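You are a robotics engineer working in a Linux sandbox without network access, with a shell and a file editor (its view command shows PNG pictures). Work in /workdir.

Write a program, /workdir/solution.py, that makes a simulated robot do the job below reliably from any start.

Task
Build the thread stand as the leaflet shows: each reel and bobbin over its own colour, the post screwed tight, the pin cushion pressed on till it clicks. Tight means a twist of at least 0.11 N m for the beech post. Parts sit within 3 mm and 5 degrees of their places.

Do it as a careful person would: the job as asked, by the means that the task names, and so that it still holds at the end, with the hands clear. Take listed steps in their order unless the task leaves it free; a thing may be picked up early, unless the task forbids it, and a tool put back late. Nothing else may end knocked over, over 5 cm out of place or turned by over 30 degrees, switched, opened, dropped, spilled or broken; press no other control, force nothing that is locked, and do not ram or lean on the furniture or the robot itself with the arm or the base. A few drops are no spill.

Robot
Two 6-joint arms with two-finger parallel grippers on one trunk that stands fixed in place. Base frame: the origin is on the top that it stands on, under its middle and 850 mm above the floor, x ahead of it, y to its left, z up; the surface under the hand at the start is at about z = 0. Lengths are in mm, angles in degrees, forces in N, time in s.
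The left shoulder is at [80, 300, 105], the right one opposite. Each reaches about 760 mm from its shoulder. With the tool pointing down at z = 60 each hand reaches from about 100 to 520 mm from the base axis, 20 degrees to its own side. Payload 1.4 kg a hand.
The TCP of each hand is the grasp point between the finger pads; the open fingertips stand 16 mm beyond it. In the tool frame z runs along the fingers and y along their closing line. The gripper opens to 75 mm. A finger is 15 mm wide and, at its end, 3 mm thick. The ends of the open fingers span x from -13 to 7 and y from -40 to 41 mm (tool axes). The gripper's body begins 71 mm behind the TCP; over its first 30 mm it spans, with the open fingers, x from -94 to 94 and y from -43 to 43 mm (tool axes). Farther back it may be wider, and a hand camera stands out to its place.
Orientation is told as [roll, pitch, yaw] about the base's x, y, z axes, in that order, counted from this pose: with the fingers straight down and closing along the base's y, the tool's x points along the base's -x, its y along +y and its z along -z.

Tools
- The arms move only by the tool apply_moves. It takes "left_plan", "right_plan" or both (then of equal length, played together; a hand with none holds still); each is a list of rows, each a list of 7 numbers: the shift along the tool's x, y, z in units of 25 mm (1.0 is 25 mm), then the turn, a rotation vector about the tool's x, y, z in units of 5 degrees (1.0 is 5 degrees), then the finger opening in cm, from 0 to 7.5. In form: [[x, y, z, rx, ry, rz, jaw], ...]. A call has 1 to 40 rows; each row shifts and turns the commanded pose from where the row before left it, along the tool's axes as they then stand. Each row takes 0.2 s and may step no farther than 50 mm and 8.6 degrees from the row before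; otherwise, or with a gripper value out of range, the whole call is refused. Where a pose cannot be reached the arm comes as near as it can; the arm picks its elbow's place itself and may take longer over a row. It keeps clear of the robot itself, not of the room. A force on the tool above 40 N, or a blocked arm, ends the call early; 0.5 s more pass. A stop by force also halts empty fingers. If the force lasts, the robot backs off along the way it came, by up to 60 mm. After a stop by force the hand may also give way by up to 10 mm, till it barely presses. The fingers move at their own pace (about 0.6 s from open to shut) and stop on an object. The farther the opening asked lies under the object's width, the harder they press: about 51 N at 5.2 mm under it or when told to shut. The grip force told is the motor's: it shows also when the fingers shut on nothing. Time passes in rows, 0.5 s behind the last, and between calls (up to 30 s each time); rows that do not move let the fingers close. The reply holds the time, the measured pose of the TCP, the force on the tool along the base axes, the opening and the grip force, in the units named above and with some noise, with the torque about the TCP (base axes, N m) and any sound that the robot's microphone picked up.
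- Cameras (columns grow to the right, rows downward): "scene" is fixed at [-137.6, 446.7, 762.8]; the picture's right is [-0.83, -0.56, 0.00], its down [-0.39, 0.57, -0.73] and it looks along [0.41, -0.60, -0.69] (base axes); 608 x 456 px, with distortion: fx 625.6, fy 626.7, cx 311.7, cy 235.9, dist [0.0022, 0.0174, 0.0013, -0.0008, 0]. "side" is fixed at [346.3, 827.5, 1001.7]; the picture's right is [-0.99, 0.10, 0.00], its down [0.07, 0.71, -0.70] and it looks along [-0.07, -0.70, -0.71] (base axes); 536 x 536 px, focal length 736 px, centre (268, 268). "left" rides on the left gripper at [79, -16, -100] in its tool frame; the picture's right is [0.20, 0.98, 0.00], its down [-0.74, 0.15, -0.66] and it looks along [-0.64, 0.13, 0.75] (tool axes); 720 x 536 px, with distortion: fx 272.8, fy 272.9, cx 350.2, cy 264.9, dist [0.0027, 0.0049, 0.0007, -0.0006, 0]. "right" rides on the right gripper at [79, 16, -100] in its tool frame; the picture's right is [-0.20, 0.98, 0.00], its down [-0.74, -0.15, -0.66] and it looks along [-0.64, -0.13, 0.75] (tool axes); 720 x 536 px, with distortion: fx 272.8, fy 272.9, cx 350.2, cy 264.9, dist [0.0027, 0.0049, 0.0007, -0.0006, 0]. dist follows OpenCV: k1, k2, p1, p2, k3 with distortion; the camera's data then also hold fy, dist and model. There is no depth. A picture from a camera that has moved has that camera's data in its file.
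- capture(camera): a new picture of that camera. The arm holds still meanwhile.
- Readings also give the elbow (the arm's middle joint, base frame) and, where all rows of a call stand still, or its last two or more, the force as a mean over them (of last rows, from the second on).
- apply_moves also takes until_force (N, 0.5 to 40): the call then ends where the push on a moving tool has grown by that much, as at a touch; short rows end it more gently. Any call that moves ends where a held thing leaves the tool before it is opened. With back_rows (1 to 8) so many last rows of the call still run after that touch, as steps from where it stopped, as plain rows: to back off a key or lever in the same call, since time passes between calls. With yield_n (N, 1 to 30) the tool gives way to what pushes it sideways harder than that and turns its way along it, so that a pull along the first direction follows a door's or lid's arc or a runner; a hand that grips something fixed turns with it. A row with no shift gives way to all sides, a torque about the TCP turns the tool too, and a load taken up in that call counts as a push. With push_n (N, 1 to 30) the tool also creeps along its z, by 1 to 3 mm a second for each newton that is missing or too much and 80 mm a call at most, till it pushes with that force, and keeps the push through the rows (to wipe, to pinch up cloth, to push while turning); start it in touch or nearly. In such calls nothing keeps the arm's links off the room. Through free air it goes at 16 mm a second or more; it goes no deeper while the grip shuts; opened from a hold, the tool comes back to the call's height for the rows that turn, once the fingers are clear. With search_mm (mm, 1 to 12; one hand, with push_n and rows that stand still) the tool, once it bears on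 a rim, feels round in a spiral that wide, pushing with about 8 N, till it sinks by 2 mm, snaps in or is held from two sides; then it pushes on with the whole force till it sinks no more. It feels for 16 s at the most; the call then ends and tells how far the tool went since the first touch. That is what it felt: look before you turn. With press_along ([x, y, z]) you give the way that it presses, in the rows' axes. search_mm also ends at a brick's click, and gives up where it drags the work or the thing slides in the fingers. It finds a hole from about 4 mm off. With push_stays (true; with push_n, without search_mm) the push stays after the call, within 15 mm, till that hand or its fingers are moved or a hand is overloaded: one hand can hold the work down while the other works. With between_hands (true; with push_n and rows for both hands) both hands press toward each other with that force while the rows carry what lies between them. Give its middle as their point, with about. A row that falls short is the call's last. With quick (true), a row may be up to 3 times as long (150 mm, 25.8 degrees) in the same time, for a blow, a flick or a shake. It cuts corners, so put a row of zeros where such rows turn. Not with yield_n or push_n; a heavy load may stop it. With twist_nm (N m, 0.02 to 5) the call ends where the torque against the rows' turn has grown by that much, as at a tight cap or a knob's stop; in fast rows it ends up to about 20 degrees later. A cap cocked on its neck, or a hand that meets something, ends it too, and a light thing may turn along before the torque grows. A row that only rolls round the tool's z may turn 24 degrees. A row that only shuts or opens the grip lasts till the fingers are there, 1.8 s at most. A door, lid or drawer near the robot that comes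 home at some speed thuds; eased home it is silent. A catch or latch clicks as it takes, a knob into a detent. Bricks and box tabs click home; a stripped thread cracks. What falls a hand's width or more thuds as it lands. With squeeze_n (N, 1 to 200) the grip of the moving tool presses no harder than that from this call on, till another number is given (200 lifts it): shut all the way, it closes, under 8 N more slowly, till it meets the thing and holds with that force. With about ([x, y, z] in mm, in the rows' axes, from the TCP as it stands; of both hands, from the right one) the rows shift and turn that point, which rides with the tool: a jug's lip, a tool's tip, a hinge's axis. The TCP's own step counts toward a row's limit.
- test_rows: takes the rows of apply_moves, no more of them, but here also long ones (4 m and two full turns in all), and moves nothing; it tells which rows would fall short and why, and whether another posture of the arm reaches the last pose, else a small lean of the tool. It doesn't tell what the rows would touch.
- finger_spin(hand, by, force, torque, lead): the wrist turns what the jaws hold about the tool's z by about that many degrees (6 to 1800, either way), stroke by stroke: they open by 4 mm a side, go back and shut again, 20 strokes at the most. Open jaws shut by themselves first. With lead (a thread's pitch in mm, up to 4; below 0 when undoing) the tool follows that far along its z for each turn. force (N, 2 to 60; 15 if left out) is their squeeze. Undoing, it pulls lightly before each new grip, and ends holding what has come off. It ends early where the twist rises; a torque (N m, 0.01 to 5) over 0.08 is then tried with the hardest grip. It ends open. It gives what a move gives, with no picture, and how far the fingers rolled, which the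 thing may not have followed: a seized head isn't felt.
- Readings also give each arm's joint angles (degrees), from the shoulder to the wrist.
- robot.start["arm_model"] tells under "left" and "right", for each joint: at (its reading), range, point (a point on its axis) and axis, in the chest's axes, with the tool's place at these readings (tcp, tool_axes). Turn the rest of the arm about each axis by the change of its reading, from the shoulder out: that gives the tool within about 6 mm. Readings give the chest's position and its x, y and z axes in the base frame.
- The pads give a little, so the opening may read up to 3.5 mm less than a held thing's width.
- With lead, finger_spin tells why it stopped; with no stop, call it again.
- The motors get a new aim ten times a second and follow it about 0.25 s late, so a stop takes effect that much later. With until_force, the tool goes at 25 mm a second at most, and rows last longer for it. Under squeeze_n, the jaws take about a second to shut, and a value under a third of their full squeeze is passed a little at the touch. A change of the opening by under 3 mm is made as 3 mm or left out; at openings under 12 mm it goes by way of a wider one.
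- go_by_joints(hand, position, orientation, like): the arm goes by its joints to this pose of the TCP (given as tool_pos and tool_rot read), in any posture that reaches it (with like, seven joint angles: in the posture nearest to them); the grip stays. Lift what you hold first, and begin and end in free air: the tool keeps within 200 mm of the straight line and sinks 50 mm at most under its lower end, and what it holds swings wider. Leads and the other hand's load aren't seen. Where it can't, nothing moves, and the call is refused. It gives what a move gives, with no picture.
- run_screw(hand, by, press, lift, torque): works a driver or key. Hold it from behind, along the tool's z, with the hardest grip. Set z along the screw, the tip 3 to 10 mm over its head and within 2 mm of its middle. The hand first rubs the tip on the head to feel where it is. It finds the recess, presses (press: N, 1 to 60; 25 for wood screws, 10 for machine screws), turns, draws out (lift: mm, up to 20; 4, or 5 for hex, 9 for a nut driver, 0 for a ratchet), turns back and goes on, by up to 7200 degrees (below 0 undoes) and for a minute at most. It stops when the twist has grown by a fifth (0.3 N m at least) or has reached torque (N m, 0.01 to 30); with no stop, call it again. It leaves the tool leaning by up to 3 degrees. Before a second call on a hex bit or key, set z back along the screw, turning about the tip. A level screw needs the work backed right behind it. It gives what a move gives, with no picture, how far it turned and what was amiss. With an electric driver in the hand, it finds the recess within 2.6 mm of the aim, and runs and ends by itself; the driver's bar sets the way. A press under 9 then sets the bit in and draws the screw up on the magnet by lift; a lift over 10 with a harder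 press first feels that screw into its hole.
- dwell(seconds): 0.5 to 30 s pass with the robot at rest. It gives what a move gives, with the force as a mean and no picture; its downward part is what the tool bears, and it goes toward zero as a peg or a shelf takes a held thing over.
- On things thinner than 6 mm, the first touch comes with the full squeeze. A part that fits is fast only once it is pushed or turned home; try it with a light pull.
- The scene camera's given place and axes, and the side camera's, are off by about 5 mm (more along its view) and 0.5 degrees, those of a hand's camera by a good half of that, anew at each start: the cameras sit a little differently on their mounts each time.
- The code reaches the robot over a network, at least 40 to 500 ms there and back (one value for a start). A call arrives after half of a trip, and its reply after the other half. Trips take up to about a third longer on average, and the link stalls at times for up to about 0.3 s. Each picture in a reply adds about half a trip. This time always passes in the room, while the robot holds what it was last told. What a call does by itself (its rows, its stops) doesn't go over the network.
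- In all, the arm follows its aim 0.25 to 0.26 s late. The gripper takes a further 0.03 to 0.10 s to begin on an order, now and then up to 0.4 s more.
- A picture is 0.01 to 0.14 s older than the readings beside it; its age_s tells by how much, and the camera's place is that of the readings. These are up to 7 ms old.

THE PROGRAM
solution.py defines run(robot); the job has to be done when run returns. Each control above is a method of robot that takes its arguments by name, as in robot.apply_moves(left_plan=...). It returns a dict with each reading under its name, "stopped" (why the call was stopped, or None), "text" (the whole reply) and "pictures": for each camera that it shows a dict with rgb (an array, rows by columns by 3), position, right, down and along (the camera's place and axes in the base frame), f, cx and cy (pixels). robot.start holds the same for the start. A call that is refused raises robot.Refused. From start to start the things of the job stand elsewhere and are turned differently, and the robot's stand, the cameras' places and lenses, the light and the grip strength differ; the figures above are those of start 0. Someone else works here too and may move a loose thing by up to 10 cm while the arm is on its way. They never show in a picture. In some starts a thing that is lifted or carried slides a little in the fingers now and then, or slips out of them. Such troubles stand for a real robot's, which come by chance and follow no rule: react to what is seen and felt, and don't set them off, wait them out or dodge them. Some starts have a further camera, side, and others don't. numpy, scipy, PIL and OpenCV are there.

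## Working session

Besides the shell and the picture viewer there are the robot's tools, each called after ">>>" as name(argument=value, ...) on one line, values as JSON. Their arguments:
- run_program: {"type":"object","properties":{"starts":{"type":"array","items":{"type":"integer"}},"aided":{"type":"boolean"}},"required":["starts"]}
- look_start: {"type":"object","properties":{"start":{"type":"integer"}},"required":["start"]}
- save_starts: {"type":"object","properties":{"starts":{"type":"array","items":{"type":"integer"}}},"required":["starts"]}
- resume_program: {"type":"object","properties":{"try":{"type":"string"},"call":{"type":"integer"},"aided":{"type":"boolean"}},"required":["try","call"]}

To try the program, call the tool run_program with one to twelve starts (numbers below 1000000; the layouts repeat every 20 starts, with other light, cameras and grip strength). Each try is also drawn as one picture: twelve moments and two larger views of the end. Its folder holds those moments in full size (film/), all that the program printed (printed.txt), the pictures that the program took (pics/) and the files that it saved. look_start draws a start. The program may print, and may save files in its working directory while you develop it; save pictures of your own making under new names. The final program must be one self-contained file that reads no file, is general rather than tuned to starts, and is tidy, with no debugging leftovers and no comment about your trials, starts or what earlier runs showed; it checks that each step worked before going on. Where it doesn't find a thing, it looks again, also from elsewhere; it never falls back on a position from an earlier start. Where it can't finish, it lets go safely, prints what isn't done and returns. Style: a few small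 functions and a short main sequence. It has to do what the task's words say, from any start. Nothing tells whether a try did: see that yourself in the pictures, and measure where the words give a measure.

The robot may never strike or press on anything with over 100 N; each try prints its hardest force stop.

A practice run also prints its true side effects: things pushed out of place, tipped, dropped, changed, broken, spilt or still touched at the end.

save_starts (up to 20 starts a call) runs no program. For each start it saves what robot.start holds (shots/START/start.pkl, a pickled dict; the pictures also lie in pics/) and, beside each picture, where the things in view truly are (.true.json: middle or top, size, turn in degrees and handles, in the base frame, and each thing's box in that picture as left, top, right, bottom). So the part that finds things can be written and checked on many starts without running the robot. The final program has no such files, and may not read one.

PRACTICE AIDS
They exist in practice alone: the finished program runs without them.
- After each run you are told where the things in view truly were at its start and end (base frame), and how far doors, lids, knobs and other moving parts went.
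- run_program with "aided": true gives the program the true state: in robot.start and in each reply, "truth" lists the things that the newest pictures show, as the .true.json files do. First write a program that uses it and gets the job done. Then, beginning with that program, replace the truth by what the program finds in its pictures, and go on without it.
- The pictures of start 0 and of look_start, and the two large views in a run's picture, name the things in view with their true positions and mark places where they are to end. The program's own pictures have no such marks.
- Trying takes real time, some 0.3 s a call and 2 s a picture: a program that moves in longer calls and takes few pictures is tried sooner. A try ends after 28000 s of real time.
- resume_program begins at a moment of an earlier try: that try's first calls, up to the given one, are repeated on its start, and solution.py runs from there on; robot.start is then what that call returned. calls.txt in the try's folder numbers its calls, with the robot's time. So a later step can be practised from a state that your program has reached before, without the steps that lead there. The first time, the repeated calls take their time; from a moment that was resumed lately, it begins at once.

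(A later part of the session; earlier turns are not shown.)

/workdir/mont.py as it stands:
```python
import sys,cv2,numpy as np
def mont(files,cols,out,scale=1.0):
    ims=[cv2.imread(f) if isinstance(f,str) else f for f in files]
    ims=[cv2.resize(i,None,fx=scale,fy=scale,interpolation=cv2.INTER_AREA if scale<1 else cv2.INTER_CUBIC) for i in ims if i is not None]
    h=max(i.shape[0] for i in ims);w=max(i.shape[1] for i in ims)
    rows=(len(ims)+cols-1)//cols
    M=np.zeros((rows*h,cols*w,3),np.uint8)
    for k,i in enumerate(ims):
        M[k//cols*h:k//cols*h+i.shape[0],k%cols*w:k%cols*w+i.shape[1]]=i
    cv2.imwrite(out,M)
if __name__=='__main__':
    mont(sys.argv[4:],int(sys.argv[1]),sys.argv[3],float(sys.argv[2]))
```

View /workdir/v/a.png

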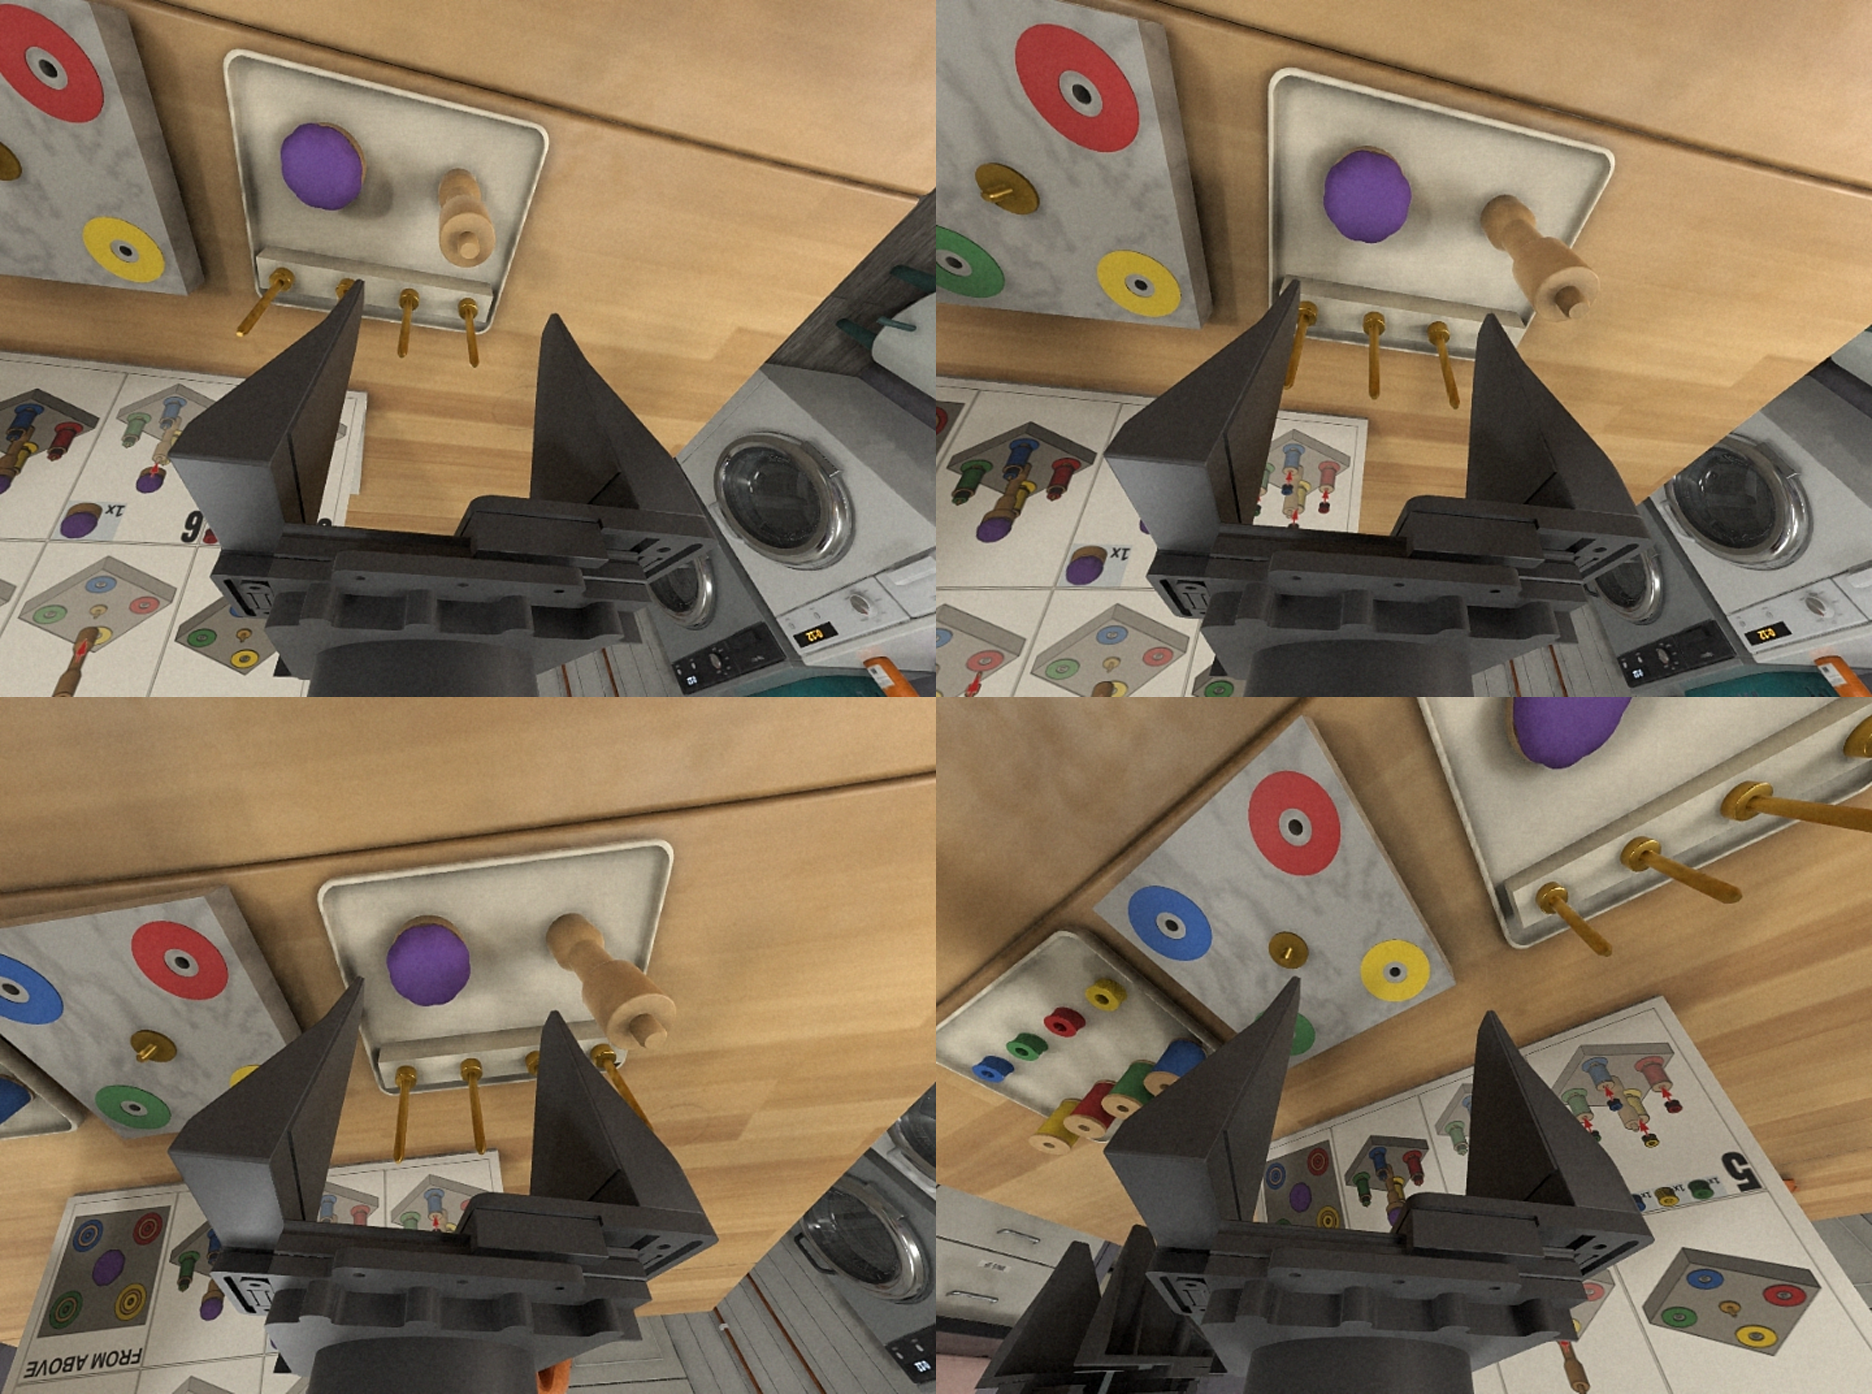

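View /workdir/v/b.png

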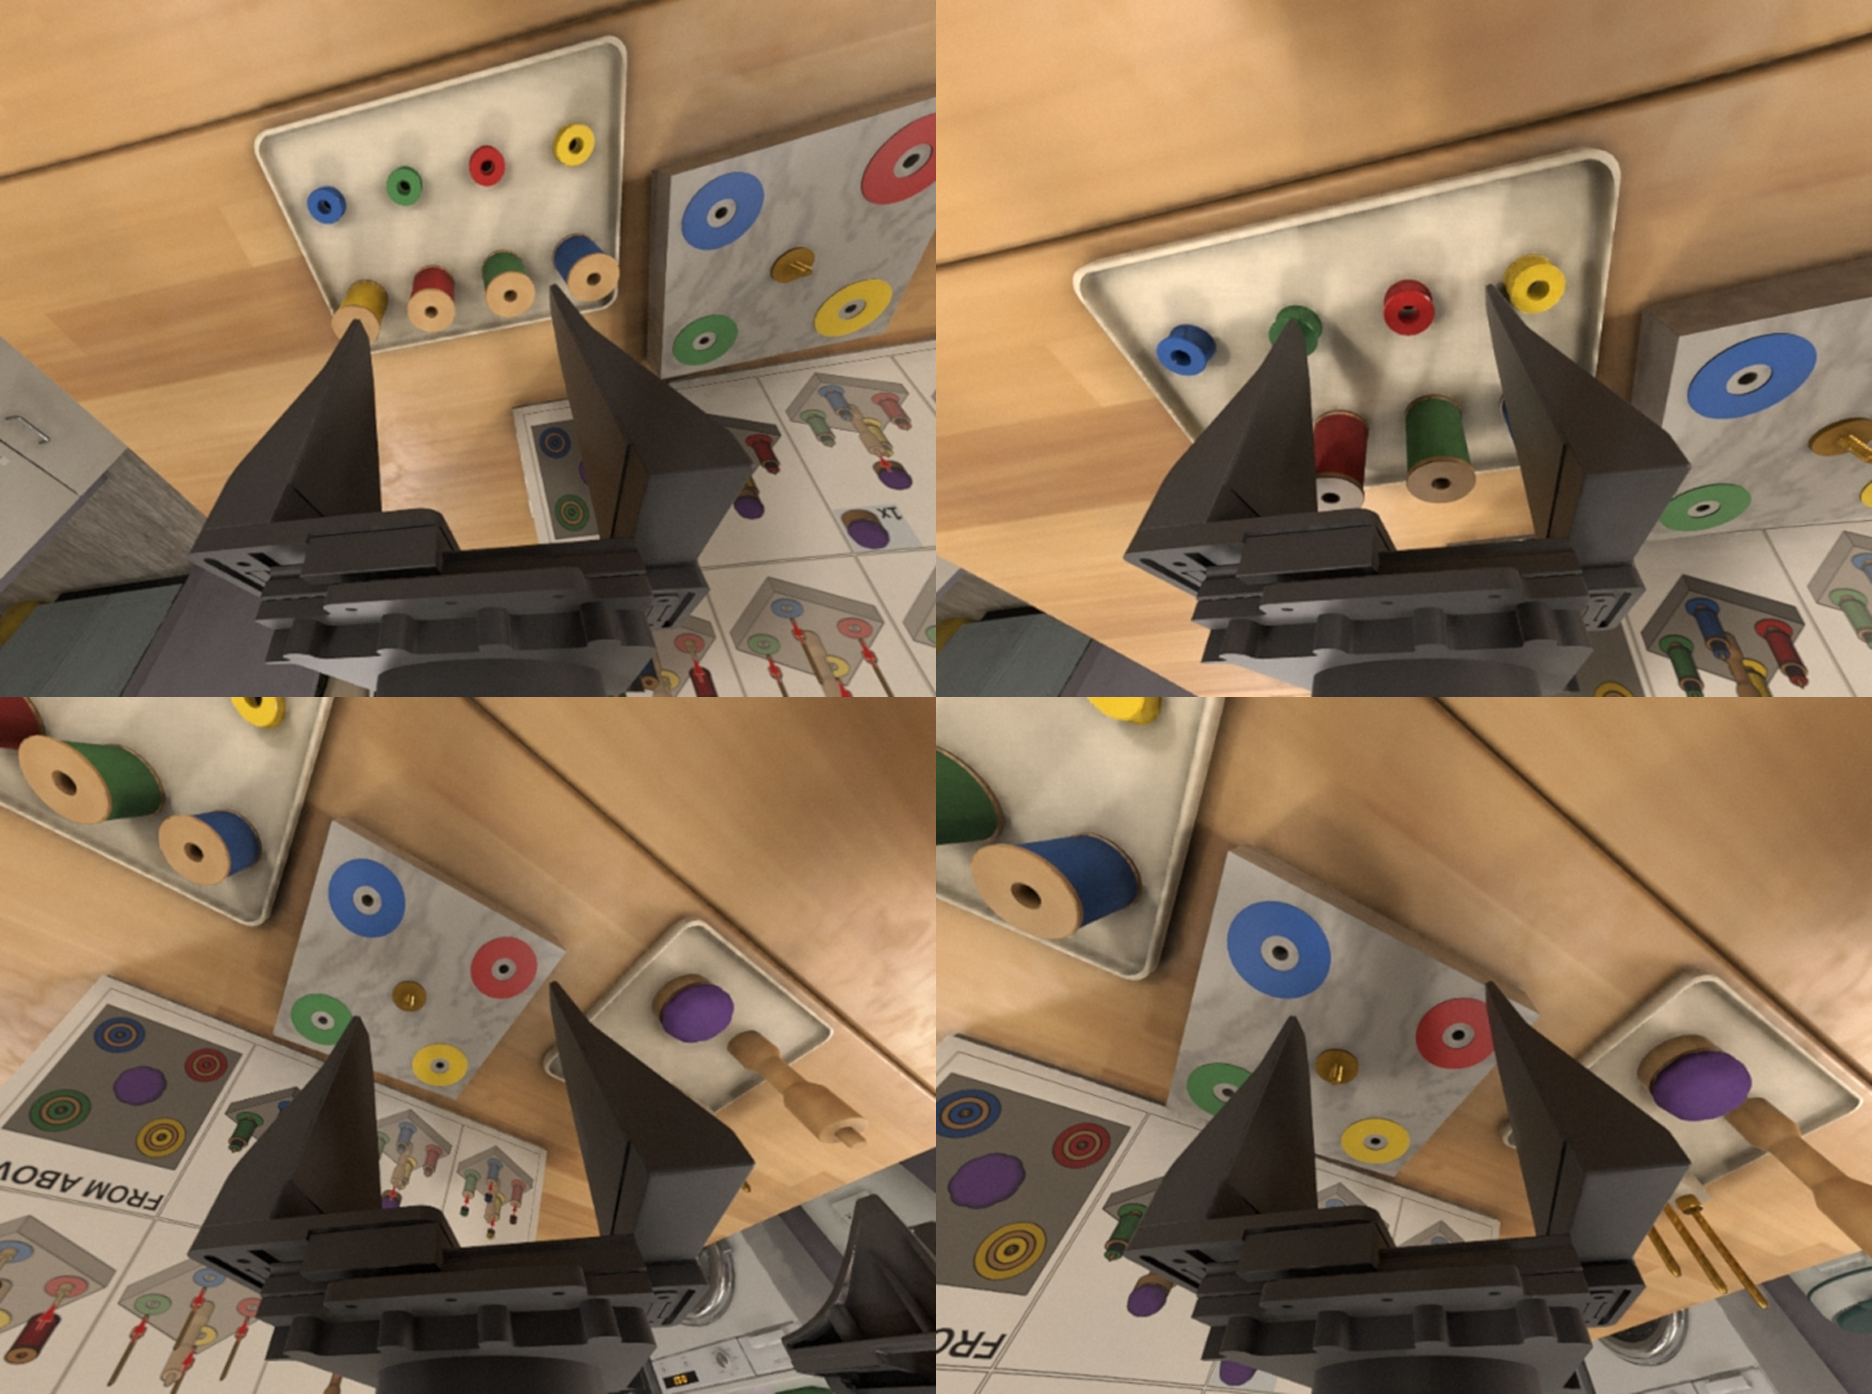

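```bash
cd /workdir; cat > kin.py <<'E'
import numpy as np, pickle, re
from scipy.spatial.transform import Rotation as Rot
R0=np.diag([-1.,1,-1])
def rot(rpy): return Rot.from_euler('xyz',rpy,degrees=True).as_matrix()@R0
def rpy(R): return Rot.from_matrix(R@R0).as_euler('xyz',degrees=True)
def rv(v): return Rot.from_rotvec(v,degrees=True).as_matrix()
def log(R): return Rot.from_matrix(R).as_rotvec(degrees=True)
J=[0,1,3,4,5,6]
class Kin:
    def __init__(s,start,h):
        m=start['arm_model'][h]
        s.at=np.array(m['at'])[J];s.rng=np.array(m['range'])[J]
        s.pt=np.array(m['point'])[J]+[0,0,105];s.ax=np.array(m['axis'])[J];s.ax/=np.linalg.norm(s.ax,axis=1)[:,None]
        s.p=np.array(m['tcp'])+[0,0,105];u,_,vt=np.linalg.svd(np.array(m['tool_axes']).T);s.R=u@vt
    def fk(s,q,jac=False):
        R=np.eye(3);t=np.zeros(3);A=[];P=[]
        for a,p,d in zip(s.ax,s.pt,np.asarray(q)-s.at):
            A.append(R@a);P.append(R@p+t)
            r=rv(a*d);t=t+R@(p-r@p);R=R@r
        p=R@s.p+t;R=R@s.R
        if not jac: return p,R
        A=np.array(A);P=np.array(P)
        return p,R,np.vstack([np.cross(A,p-P).T*np.pi/180,A.T]),A,P
    def ik(s,p,R,q):
        q=np.array(q,float)
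        for i in range(40):
            a,B,Jm,_,_=s.fk(q,True);e=np.r_[p-a,log(R@B.T)]
            d=np.linalg.solve(Jm.T@Jm+1e-4*np.eye(6),Jm.T@e);m=np.abs(d).max();q+=d*min(1,20/max(m,1e-9))
            if m<1e-4:break
        return q
E
python3 - <<'E'
from kin import *
np.set_printoptions(precision=1,suppress=True,linewidth=200)
st=pickle.load(open('shots/0/start.pkl','rb'))
K={h:Kin(st,h) for h in('left','right')}
for l in open('runs/002_start0/printed.txt'):
    if ' got ' in l:
        h=l.split()[0];a=re.findall(r'\[[^\]]*\]',l.split('got')[1]);p,r,q=[np.array(eval(x)) for x in a[:3]]
        P,R=K[h].fk(q[J]);print(h,q[J],P-p,log(R@rot(r).T))
# max height tool vertical
k=K['right']
for tilt in (0,5,10,20,30,45):
  out=[]
  for rad in (150,200,250,300,350,400,425,450,500,550,600):
    best=None;q=k.at.copy()
    for z in range(-20,400,4):
        p=np.array([60+rad,-300,z]);R=rot([0,-tilt,0]);q=k.ik(p,R,q)
        a,B=k.fk(q)
        if np.linalg.norm(a-p)<.5 and (q>k.rng[:,0]).all() and (q<k.rng[:,1]).all(): best=z
        elif best is not None: break
        else: q=k.at.copy()
    out.append((rad,best))
  print(tilt,out)
E
```

```text
left [ 0.5 25.  68.  85.1 89.3  0.8] [-0.2  0.1 -0.6] [-0.   0.1  0.1]
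left [20.1  3.4 94.4 82.9 89.  19.6] [-0.2  0.1 -0.2] [-0.   0.1 -0.1]
left [32.2  9.  96.  74.4 89.  31.9] [ 0.1 -0.2  0.1] [ 0.  0. -0.]
left [ 37.9   7.  101.9  72.   89.2  19.3] [ 0.1  0.2 -0.1] [ 0.  0. -0.]
left [49.5 34.7 57.3 84.7 89.2  7.4] [-0.4 -0.1 -0.4] [ 0.1 -0.   0. ]
left [53.6 44.9 52.8 82.2 89.3 10.1] [ 0.1 -0.5  0.1] [-0.1 -0.  -0. ]
left [53.6 44.9 60.5 75.5 89.2 10.2] [-0.6 -0.2 -0.6] [ 0.  0. -0.]
left [50.9 40.4 68.4 76.1 87.  49.4] [-0.3 -0.3  0.1] [-0.   0.1  0. ]
left [50.3 40.  50.8 84.1 89.  51.3] [-0.1  0.3 -0.5] [ 0.1 -0.  -0. ]
left [ -2.8   1.9 101.5  77.2  89.7  -0.2] [-0.2  0.1 -0.1] [ 0.  -0.1 -0. ]
right [ 0.8 24.8 68.2 83.3 89.4  1. ] [-0.1 -0.1  0.2] [-0.  0. -0.]
right [ 4.5  3.6 98.6 78.7 89.3  4.5] [-0.3  0.  -0.1] [ 0.  0. -0.]
right [  4.4   3.6 113.   62.5  89.3   4.4] [-0.1  0.3  0.2] [ 0.1  0.1 -0. ]
right [ 10.3   1.1 125.4  54.7  89.4  10.3] [0.3 0.  0.3] [-0.  -0.1 -0.1]
right [21.8  5.8 95.3 77.7 89.4  2.9] [-0.1  0.1  0.5] [ 0.1 -0.  -0. ]
right [45.8 25.7 69.2 83.6 89.5  1.7] [0.1 0.1 0.3] [ 0.  -0.1 -0. ]
right [45.8 26.  84.9 68.5 89.5  1.6] [-0.1  0.1  0.1] [ 0.1 -0.1 -0. ]
right [45.8 26.1 65.2 83.8 89.5  1.5] [-0.2 -0.1  0.1] [-0.1 -0.  -0. ]
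right [-0.5  3.6 91.1 84.8 89.9 -0.1] [-0.1 -0.1  0.3] [-0. -0. -0.]
0 [(150, 168), (200, 176), (250, 176), (300, 168), (350, 144), (400, 112), (425, 84), (450, 48), (500, None), (550, None), (600, None)]
5 [(150, 180), (200, 192), (250, 196), (300, 188), (350, 172), (400, 140), (425, 120), (450, 92), (500, -20), (550, None), (600, None)]
10 [(150, 196), (200, 212), (250, 216), (300, 212), (350, 196), (400, 172), (425, 152), (450, 128), (500, 44), (550, None), (600, None)]
20 [(150, 228), (200, 248), (250, 256), (300, 256), (350, 248), (400, 228), (425, 212), (450, 192), (500, 136), (550, 28), (600, None)]
30 [(150, 264), (200, 288), (250, 300), (300, 304), (350, 300), (400, 280), (425, 268), (450, 252), (500, 204), (550, 132), (600, 12)]
45 [(150, 332), (200, 360), (250, 372), (300, 376), (350, 372), (400, 356), (425, 344), (450, 328), (500, 292), (550, 240), (600, 172)]
```

```bash
cd /workdir; cat > arm0.py <<'E'
LOG=[]
BASE={'left':np.array([60.,300]),'right':np.array([60.,-300])}
def ori(yaw,tilt,roll=0): return rv([0,0,yaw])@rv([0,-tilt,0])@rv([roll,0,0])@R0
class Arm:
    def __init__(s,robot,h):
        s.r=robot;s.h=h;s.k=Kin(robot.start,h);s.o=robot.start
        s.p=np.array(robot.start[h+'_tool_pos']);s.R=rot(robot.start[h+'_tool_rot']);s.jaw=7.5
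        s.qc=s.k.ik(s.p,s.R,s.k.at)
    def q(s):
        return s.k.ik(np.array(s.o[s.h+'_tool_pos']),rot(s.o[s.h+'_tool_rot']),s.qc)
    def radial(s,p):
        d=np.array(p[:2])-BASE[s.h];return np.degrees(np.arctan2(d[1],d[0]))
    def ok(s,p,R):
        q=s.k.ik(np.array(p,float),R,s.qc);a,B=s.k.fk(q)
        return np.linalg.norm(a-p)<.5 and (q>s.k.rng[:,0]+1).all() and (q<s.k.rng[:,1]-1).all()
    def goq(s,q,hold=1,step=30,**kw):
        p,R=s.k.fk(q)
        n=int(max(1,np.ceil(1.3*np.linalg.norm(p-s.p)/step),np.ceil(1.3*np.linalg.norm(log(s.R.T@R))/7)))
        rows=[]
        for i in range(1,n+1):
            p,R=s.k.fk(s.qc+(q-s.qc)*i/n)
            rows.append([*(s.R.T@(p-s.p)/25),*(log(s.R.T@R)/5),s.jaw]);s.p=p;s.R=R
        rows+=[[0]*6+[s.jaw]]*hold
        s.o=s.r.apply_moves(**{s.h+'_plan':[list(map(float,r)) for r in rows]},**kw)
        s.qc=np.array(q)
        if s.o['stopped'] or 'reach' in s.o['text']: print('!!',s.o['stopped'],[l for l in s.o['text'].split('\n') if 'reach' in l])
        LOG.append(dict(kind='move',h=s.h,qc=s.qc.copy(),q=s.q(),o={k:v for k,v in s.o.items() if k not in('pictures','truth','text')}))
        return s.o
    def go(s,p,R,**kw):
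        if not s.ok(p,R): print('unreachable',s.h,p,rpy(R).round());return None
        return s.goq(s.k.ik(np.array(p,float),R,s.qc),**kw)
    def cap(s,c=None):
        o=s.r.capture(camera=c or s.h);LOG.append(dict(kind='cap',h=s.h,c=c or s.h,qc=s.qc.copy(),q=s.q(),o=o,w=s.o[s.h+'_grip_width']));return o
    def grip(s,j,**kw):
        s.jaw=j;s.o=s.r.apply_moves(**{s.h+'_plan':[[0]*6+[j]]},**kw);return s.o
E
cat > e1.py <<'E'
def run(robot):
    np.set_printoptions(precision=2,suppress=True,linewidth=200)
    rng=np.random.default_rng(1)
    L=Arm(robot,'left');R=Arm(robot,'right')
    f=np.array([t['centre'] for t in robot.start['truth'] if 'foot' in t['name']][0])
    for A in (R,L):
        home=np.r_[BASE[A.h]+[270,0],220]
        A.go(np.r_[A.p[:2],200],ori(A.radial(A.p),20))
        A.go(home,ori(0,20))
        p=np.r_[f[:2],170];A.go(p,ori(A.radial(p),25))
        q0=A.qc.copy()
        if A is R:
          for k in [1,2,3,4,5,6,7,8,7,6,5,4,3,2,1,0,-1,-2,-1,0,1,2,3,4]:
            A.goq(q0+k*0.3);print(A.qc-q0,A.q()-q0,A.o['t'])
          A.o=robot.dwell(seconds=3);print(A.q()-q0)
        n=0
        while n<16:
            p=np.r_[f[:2]+rng.uniform(-55,55,2),rng.uniform(110,190)];Rr=ori(A.radial(p)+rng.uniform(-25,25),rng.uniform(0,35),rng.uniform(-6,6))
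            if not A.ok(p,Rr): continue
            n+=1;A.go(p,Rr);A.cap()
            if n%8==0: A.cap('scene');A.cap('side')
        A.go(np.r_[A.p[:2],190],ori(A.radial(A.p),35))
        A.go(home,ori(0,20))
        for j in (7.5,5,3,2,1,0):
            A.grip(j);A.cap();print(j,A.o[A.h+'_grip_width'],A.o['t'])
        A.grip(7.5)
    pickle.dump(LOG,open('log.pkl','wb'))
E
cat kin.py arm0.py e1.py > solution.py
```

```text
(no output)
```

>>> run_program(starts=[0,17,10], aided=true)

```text
start 0: the program ran to its end; ended at 124 s after 133 calls; force stops 0; side effects: none; picture: runs/003_start0/film.png
truly, at the start (base frame, mm): stone stand foot middle [298.0, -52.0, 21.0], turned -88.0 degrees; brass spindle middle [345.0, 232.0, 53.0], turned -90.0 degrees; red cotton reel middle [335.0, -300.0, 25.0], turned -90.0 degrees; red machine bobbin middle [265.0, -250.0, 10.0], turned -90.0 degrees; brass spindle middle [345.0, 187.0, 53.0], turned -90.0 degrees; blue cotton reel middle [335.0, -198.0, 25.0], turned -90.0 degrees; blue machine bobbin middle [265.0, -352.0, 10.0], turned -90.0 degrees; brass spindle middle [345.0, 143.0, 53.0], turned -90.0 degrees; yellow cotton reel middle [335.0, -352.0, 25.0], turned -90.0 degrees; yellow machine bobbin middle [265.0, -199.0, 10.0], turned -90.0 degrees; brass spindle middle [345.0, 97.0, 53.0], turned -90.0 degrees; green cotton reel middle [335.0, -249.0, 25.0], turned -90.0 degrees; green machine bobbin middle [265.0, -301.0, 10.0], turned -90.0 degrees; beech post middle [268.0, 210.0, 58.0], turned -90.0 degrees; purple pin cushion middle [268.0, 125.0, 22.0], turned -90.0 degrees; reel tray middle [300.0, -275.0, 6.0], turned -90.0 degrees
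truly, at the end (base frame, mm): stone stand foot middle [298.0, -52.0, 21.0], turned -88.0 degrees; brass spindle middle [345.0, 232.0, 53.0], turned -90.0 degrees; red cotton reel middle [335.0, -300.0, 25.0], turned -90.0 degrees; red machine bobbin middle [265.0, -250.0, 10.0], turned -90.0 degrees; brass spindle middle [345.0, 187.0, 53.0], turned -90.0 degrees; blue cotton reel middle [335.0, -198.0, 25.0], turned -90.0 degrees; blue machine bobbin middle [265.0, -352.0, 10.0], turned -90.0 degrees; brass spindle middle [345.0, 143.0, 53.0], turned -90.0 degrees; yellow cotton reel middle [335.0, -352.0, 25.0], turned -90.0 degrees; yellow machine bobbin middle [265.0, -199.0, 10.0], turned -90.0 degrees; brass spindle middle [345.0, 97.0, 53.0], turned -90.0 degrees; green cotton reel middle [335.0, -249.0, 25.0], turned -90.0 degrees; green machine bobbin middle [265.0, -301.0, 10.0], turned -90.0 degrees; beech post middle [268.0, 210.0, 58.0], turned -90.0 degrees; purple pin cushion middle [268.0, 125.0, 22.0], turned -90.0 degrees; reel tray middle [300.0, -275.0, 6.0], turned -90.0 degrees
[0.3 0.3 0.3 0.3 0.3 0.3] [-0.29 -0.99  0.97 -0.28  0.21  0.44] 7.3
[0.6 0.6 0.6 0.6 0.6 0.6] [-0.08 -0.74  0.87 -0.23  0.11  0.45] 8.2
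[0.9 0.9 0.9 0.9 0.9 0.9] [ 0.22 -0.18  0.94  0.14  0.2   0.46] 9.2
[1.2 1.2 1.2 1.2 1.2 1.2] [0.8  0.12 0.99 0.49 0.51 0.71] 10.1
[1.5 1.5 1.5 1.5 1.5 1.5] [1.14 0.47 1.03 1.02 0.83 1.04] 11.1
[1.8 1.8 1.8 1.8 1.8 1.8] [1.76 0.73 1.23 1.27 1.61 1.52] 12.0
[2.1 2.1 2.1 2.1 2.1 2.1] [1.95 0.79 2.29 1.26 1.68 1.8 ] 13.0
[2.4 2.4 2.4 2.4 2.4 2.4] [1.94 1.39 2.34 1.52 1.72 1.99] 13.9
[2.1 2.1 2.1 2.1 2.1 2.1] [1.91 1.39 2.32 1.54 1.71 1.97] 14.9
[1.8 1.8 1.8 1.8 1.8 1.8] [1.87 1.31 2.37 1.46 1.8  1.93] 15.8
[1.5 1.5 1.5 1.5 1.5 1.5] [1.68 1.38 2.28 1.49 1.77 1.85] 16.8
[1.2 1.2 1.2 1.2 1.2 1.2] [1.58 1.32 2.27 1.46 1.74 1.75] 17.8
[0.9 0.9 0.9 0.9 0.9 0.9] [1.27 1.29 1.94 1.41 1.41 1.36] 18.7
[0.6 0.6 0.6 0.6 0.6 0.6] [1.2  1.28 1.8  1.14 1.39 1.29] 19.6
[0.3 0.3 0.3 0.3 0.3 0.3] [1.03 1.25 1.52 0.85 1.27 0.94] 20.6
[0. 0. 0. 0. 0. 0.] [0.69 0.66 1.55 0.1  0.9  0.71] 21.6
[-0.3 -0.3 -0.3 -0.3 -0.3 -0.3] [ 0.39  0.66  1.27 -0.13  0.75  0.34] 22.5
[-0.6 -0.6 -0.6 -0.6 -0.6 -0.6] [-0.29  0.41  0.73 -0.44  0.05 -0.1 ] 23.5
[-0.3 -0.3 -0.3 -0.3 -0.3 -0.3] [-0.3   0.45  0.68 -0.44 -0.05 -0.11] 24.4
[0. 0. 0. 0. 0. 0.] [ 0.02  0.46  0.73 -0.48  0.14  0.09] 25.4
[0.3 0.3 0.3 0.3 0.3 0.3] [ 0.05  0.53  0.67 -0.4   0.01  0.03] 26.3
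[0.6 0.6 0.6 0.6 0.6 0.6] [0.12 0.59 0.65 0.06 0.04 0.09] 27.3
[0.9 0.9 0.9 0.9 0.9 0.9] [0.68 0.64 0.58 0.19 0.52 0.51] 28.2
[1.2 1.2 1.2 1.2 1.2 1.2] [0.77 0.61 0.68 0.52 0.63 0.78] 29.2
[0.79 0.57 0.79 0.44 0.6  0.71]
7.5 75.0 70.9
5 50.0 71.9
3 30.0 73.0
2 20.0 73.8
1 10.0 74.8
0 0.0 75.9
7.5 75.0 118.1
5 50.0 119.1
3 30.0 120.2
2 20.0 121.0
1 10.0 122.0
0 0.0 123.1

start 17: the program ran to its end; ended at 168 s after 133 calls; force stops 0; side effects: none; picture: runs/003_start17/film.png
truly, at the start (base frame, mm): stone stand foot middle [300.0, -50.0, 21.0], turned -90.0 degrees; brass spindle middle [345.0, 232.0, 53.0], turned -90.0 degrees; red cotton reel middle [335.0, -300.0, 25.0], turned -90.0 degrees; red machine bobbin middle [265.0, -250.0, 10.0], turned -90.0 degrees; brass spindle middle [345.0, 187.0, 53.0], turned -90.0 degrees; blue cotton reel middle [335.0, -198.0, 25.0], turned -90.0 degrees; blue machine bobbin middle [265.0, -352.0, 10.0], turned -90.0 degrees; brass spindle middle [345.0, 143.0, 53.0], turned -90.0 degrees; yellow cotton reel middle [335.0, -352.0, 25.0], turned -90.0 degrees; yellow machine bobbin middle [265.0, -199.0, 10.0], turned -90.0 degrees; brass spindle middle [345.0, 97.0, 53.0], turned -90.0 degrees; green cotton reel middle [335.0, -249.0, 25.0], turned -90.0 degrees; green machine bobbin middle [265.0, -301.0, 10.0], turned -90.0 degrees; beech post middle [268.0, 210.0, 58.0], turned -90.0 degrees; purple pin cushion middle [268.0, 125.0, 22.0], turned -90.0 degrees; reel tray middle [300.0, -275.0, 6.0], turned -90.0 degrees
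truly, at the end (base frame, mm): stone stand foot middle [300.0, -50.0, 21.0], turned -90.0 degrees; brass spindle middle [345.0, 232.0, 53.0], turned -90.0 degrees; red cotton reel middle [335.0, -300.0, 25.0], turned -90.0 degrees; red machine bobbin middle [265.0, -250.0, 10.0], turned -90.0 degrees; brass spindle middle [345.0, 187.0, 53.0], turned -90.0 degrees; blue cotton reel middle [335.0, -198.0, 25.0], turned -90.0 degrees; blue machine bobbin middle [265.0, -352.0, 10.0], turned -90.0 degrees; brass spindle middle [345.0, 143.0, 53.0], turned -90.0 degrees; yellow cotton reel middle [335.0, -352.0, 25.0], turned -90.0 degrees; yellow machine bobbin middle [265.0, -199.0, 10.0], turned -90.0 degrees; brass spindle middle [345.0, 97.0, 53.0], turned -90.0 degrees; green cotton reel middle [335.0, -249.0, 25.0], turned -90.0 degrees; green machine bobbin middle [265.0, -301.0, 10.0], turned -90.0 degrees; beech post middle [268.0, 210.0, 58.0], turned -90.0 degrees; purple pin cushion middle [268.0, 125.0, 22.0], turned -90.0 degrees; reel tray middle [300.0, -275.0, 6.0], turned -90.0 degrees
[0.3 0.3 0.3 0.3 0.3 0.3] [-0.05 -0.39 -0.48  0.87 -0.38  0.47] 8.3
[0.6 0.6 0.6 0.6 0.6 0.6] [ 0.28 -0.13  0.17  0.85 -0.08  0.5 ] 9.5
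[0.9 0.9 0.9 0.9 0.9 0.9] [0.57 0.09 0.14 0.96 0.26 0.59] 10.7
[1.2 1.2 1.2 1.2 1.2 1.2] [0.91 0.52 0.24 0.94 0.59 0.9 ] 11.9
[1.5 1.5 1.5 1.5 1.5 1.5] [1.14 0.52 0.94 0.95 0.84 1.3 ] 13.2
[1.8 1.8 1.8 1.8 1.8 1.8] [1.55 0.86 1.18 0.97 1.23 1.31] 14.4
[2.1 2.1 2.1 2.1 2.1 2.1] [1.76 1.33 1.2  1.51 1.49 1.8 ] 15.6
[2.4 2.4 2.4 2.4 2.4 2.4] [1.99 1.76 1.42 1.86 1.67 2.12] 16.8
[2.1 2.1 2.1 2.1 2.1 2.1] [2.   1.73 1.48 1.84 1.71 2.22] 18.0
[1.8 1.8 1.8 1.8 1.8 1.8] [1.91 1.74 1.47 1.84 1.68 2.14] 19.3
[1.5 1.5 1.5 1.5 1.5 1.5] [1.7  1.66 1.57 1.7  1.58 1.85] 20.5
[1.2 1.2 1.2 1.2 1.2 1.2] [1.69 1.69 1.5  1.75 1.67 1.56] 21.7
[0.9 0.9 0.9 0.9 0.9 0.9] [1.4  1.62 1.51 1.6  1.58 1.56] 22.9
[0.6 0.6 0.6 0.6 0.6 0.6] [1.   1.48 1.31 1.23 1.28 1.  ] 24.1
[0.3 0.3 0.3 0.3 0.3 0.3] [0.7  1.32 1.19 1.   0.91 0.53] 25.4
[0. 0. 0. 0. 0. 0.] [0.46 1.31 0.61 0.99 0.7  0.49] 26.7
[-0.3 -0.3 -0.3 -0.3 -0.3 -0.3] [ 0.01  0.49  0.69  0.22  0.19 -0.02] 27.9
[-0.6 -0.6 -0.6 -0.6 -0.6 -0.6] [-0.16  0.43  0.47  0.2   0.11  0.01] 29.1
[-0.3 -0.3 -0.3 -0.3 -0.3 -0.3] [-0.08  0.44  0.3   0.16  0.15 -0.11] 30.4
[0. 0. 0. 0. 0. 0.] [ 0.1   0.49  0.25  0.16  0.19 -0.03] 31.7
[0.3 0.3 0.3 0.3 0.3 0.3] [ 0.18  0.51  0.25  0.14  0.18 -0.05] 32.9
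[0.6 0.6 0.6 0.6 0.6 0.6] [0.23 0.44 0.34 0.11 0.22 0.27] 34.1
[0.9 0.9 0.9 0.9 0.9 0.9] [0.51 0.48 0.36 0.17 0.31 0.26] 35.3
[1.2 1.2 1.2 1.2 1.2 1.2] [0.89 0.44 0.69 0.27 0.65 0.79] 36.6
[0.92 0.46 0.76 0.28 0.65 0.82]
7.5 75.0 92.0
5 50.0 94.2
3 30.0 95.9
2 19.9 97.6
1 10.1 99.3
0 0.0 101.0
7.5 75.0 157.7
5 50.0 159.5
3 30.0 161.2
2 19.9 162.8
1 10.1 164.6
0 0.0 166.3

start 10: the program ran to its end; ended at 147 s after 133 calls; force stops 0; side effects: none; picture: runs/003_start10/film.png
truly, at the start (base frame, mm): stone stand foot middle [303.0, -118.0, 21.0], turned -96.0 degrees; brass spindle middle [345.0, 182.0, 53.0], turned -90.0 degrees; red cotton reel middle [335.0, -350.0, 25.0], turned -90.0 degrees; red machine bobbin middle [265.0, -300.0, 10.0], turned -90.0 degrees; brass spindle middle [345.0, 137.0, 53.0], turned -90.0 degrees; blue cotton reel middle [335.0, -248.0, 25.0], turned -90.0 degrees; blue machine bobbin middle [265.0, -402.0, 10.0], turned -90.0 degrees; brass spindle middle [345.0, 93.0, 53.0], turned -90.0 degrees; yellow cotton reel middle [335.0, -402.0, 25.0], turned -90.0 degrees; yellow machine bobbin middle [265.0, -249.0, 10.0], turned -90.0 degrees; brass spindle middle [345.0, 47.0, 53.0], turned -90.0 degrees; green cotton reel middle [335.0, -299.0, 25.0], turned -90.0 degrees; green machine bobbin middle [265.0, -351.0, 10.0], turned -90.0 degrees; beech post middle [268.0, 160.0, 58.0], turned -90.0 degrees; purple pin cushion middle [268.0, 75.0, 22.0], turned -90.0 degrees; reel tray middle [300.0, -325.0, 6.0], turned -90.0 degrees
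truly, at the end (base frame, mm): stone stand foot middle [303.0, -118.0, 21.0], turned -96.0 degrees; brass spindle middle [345.0, 182.0, 53.0], turned -90.0 degrees; red cotton reel middle [335.0, -350.0, 25.0], turned -90.0 degrees; red machine bobbin middle [265.0, -300.0, 10.0], turned -90.0 degrees; brass spindle middle [345.0, 137.0, 53.0], turned -90.0 degrees; blue cotton reel middle [335.0, -248.0, 25.0], turned -90.0 degrees; blue machine bobbin middle [265.0, -402.0, 10.0], turned -90.0 degrees; brass spindle middle [345.0, 93.0, 53.0], turned -90.0 degrees; yellow cotton reel middle [335.0, -402.0, 25.0], turned -90.0 degrees; yellow machine bobbin middle [265.0, -249.0, 10.0], turned -90.0 degrees; brass spindle middle [345.0, 47.0, 53.0], turned -90.0 degrees; green cotton reel middle [335.0, -299.0, 25.0], turned -90.0 degrees; green machine bobbin middle [265.0, -351.0, 10.0], turned -90.0 degrees; beech post middle [268.0, 160.0, 58.0], turned -90.0 degrees; purple pin cushion middle [268.0, 75.0, 22.0], turned -90.0 degrees; reel tray middle [300.0, -325.0, 6.0], turned -90.0 degrees
[0.3 0.3 0.3 0.3 0.3 0.3] [-0.13  0.57 -0.26  0.8  -0.42 -0.27] 7.1
[0.6 0.6 0.6 0.6 0.6 0.6] [ 0.19  0.57  0.17  0.86 -0.09  0.02] 8.1
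[0.9 0.9 0.9 0.9 0.9 0.9] [0.65 0.62 0.41 0.98 0.39 0.44] 9.2
[1.2 1.2 1.2 1.2 1.2 1.2] [0.88 0.61 0.69 0.9  0.68 0.66] 10.3
[1.5 1.5 1.5 1.5 1.5 1.5] [1.16 0.71 1.22 0.99 0.97 0.92] 11.3
[1.8 1.8 1.8 1.8 1.8 1.8] [1.58 1.11 1.45 0.97 1.32 1.31] 12.4
[2.1 2.1 2.1 2.1 2.1 2.1] [1.8  1.17 1.86 1.11 1.62 1.62] 13.5
[2.4 2.4 2.4 2.4 2.4 2.4] [2.02 1.77 2.09 1.5  1.89 1.93] 14.6
[2.1 2.1 2.1 2.1 2.1 2.1] [2.01 1.74 2.11 1.5  1.89 1.93] 15.7
[1.8 1.8 1.8 1.8 1.8 1.8] [1.82 1.79 2.07 1.49 1.79 1.93] 16.8
[1.5 1.5 1.5 1.5 1.5 1.5] [1.76 1.81 2.02 1.52 1.8  1.97] 18.1
[1.2 1.2 1.2 1.2 1.2 1.2] [1.68 1.78 2.   1.46 1.78 1.61] 19.1
[0.9 0.9 0.9 0.9 0.9 0.9] [1.02 1.71 1.84 1.46 1.26 0.99] 20.2
[0.6 0.6 0.6 0.6 0.6 0.6] [0.92 1.72 1.45 1.45 1.2  1.08] 21.3
[0.3 0.3 0.3 0.3 0.3 0.3] [0.87 1.27 1.31 1.14 1.16 0.94] 22.3
[0. 0. 0. 0. 0. 0.] [0.4  0.75 1.34 0.72 0.6  0.49] 23.4
[-0.3 -0.3 -0.3 -0.3 -0.3 -0.3] [0.34 0.44 0.89 0.57 0.64 0.34] 24.5
[-0.6 -0.6 -0.6 -0.6 -0.6 -0.6] [0.02 0.25 0.66 0.19 0.16 0.14] 25.5
[-0.3 -0.3 -0.3 -0.3 -0.3 -0.3] [-0.03 -0.    0.75 -0.15  0.14  0.09] 26.6
[0. 0. 0. 0. 0. 0.] [ 0.11 -0.01  0.76 -0.15  0.26  0.13] 27.6
[0.3 0.3 0.3 0.3 0.3 0.3] [ 0.18  0.05  0.68 -0.13  0.25  0.1 ] 28.7
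[0.6 0.6 0.6 0.6 0.6 0.6] [ 0.23  0.04  0.71 -0.15  0.23  0.06] 29.8
[0.9 0.9 0.9 0.9 0.9 0.9] [ 0.29  0.12  0.67 -0.08  0.27  0.38] 30.9
[1.2 1.2 1.2 1.2 1.2 1.2] [1.   0.49 0.8  0.32 0.61 0.49] 31.9
[1.03 0.49 0.87 0.35 0.62 0.52]
7.5 75.0 78.8
5 50.1 80.2
3 30.0 81.5
2 20.1 82.8
1 9.9 84.1
0 0.0 85.5
7.5 75.0 138.6
5 50.1 140.1
3 30.0 141.4
2 20.1 142.7
1 9.9 144.3
0 0.0 145.6
```

```bash
cd /workdir; python3 - <<'E'
import cv2,glob
from mont import mont
P='runs/002_start0/pics/'
def c(f,x,y,w=110,h=110): return cv2.imread(P+f)[y:y+h,x:x+w]
ims=[c('006_left.png',55,15),c('006_left.png',5,95),c('011_left.png',515,60),c('006_left.png',410,140),c('009_left.png',415,160),c('009_left.png',275,150),c('029_right.png',310,180),c('029_right.png',330,290)]
mont(ims,4,'v/a.png',4)
fs=sorted(glob.glob('runs/003_start17/pics/*right.png'))
mont([fs[2],fs[5],fs[-3],fs[-1]],2,'v/b.png',1)
E
```

```text
(no output)
```

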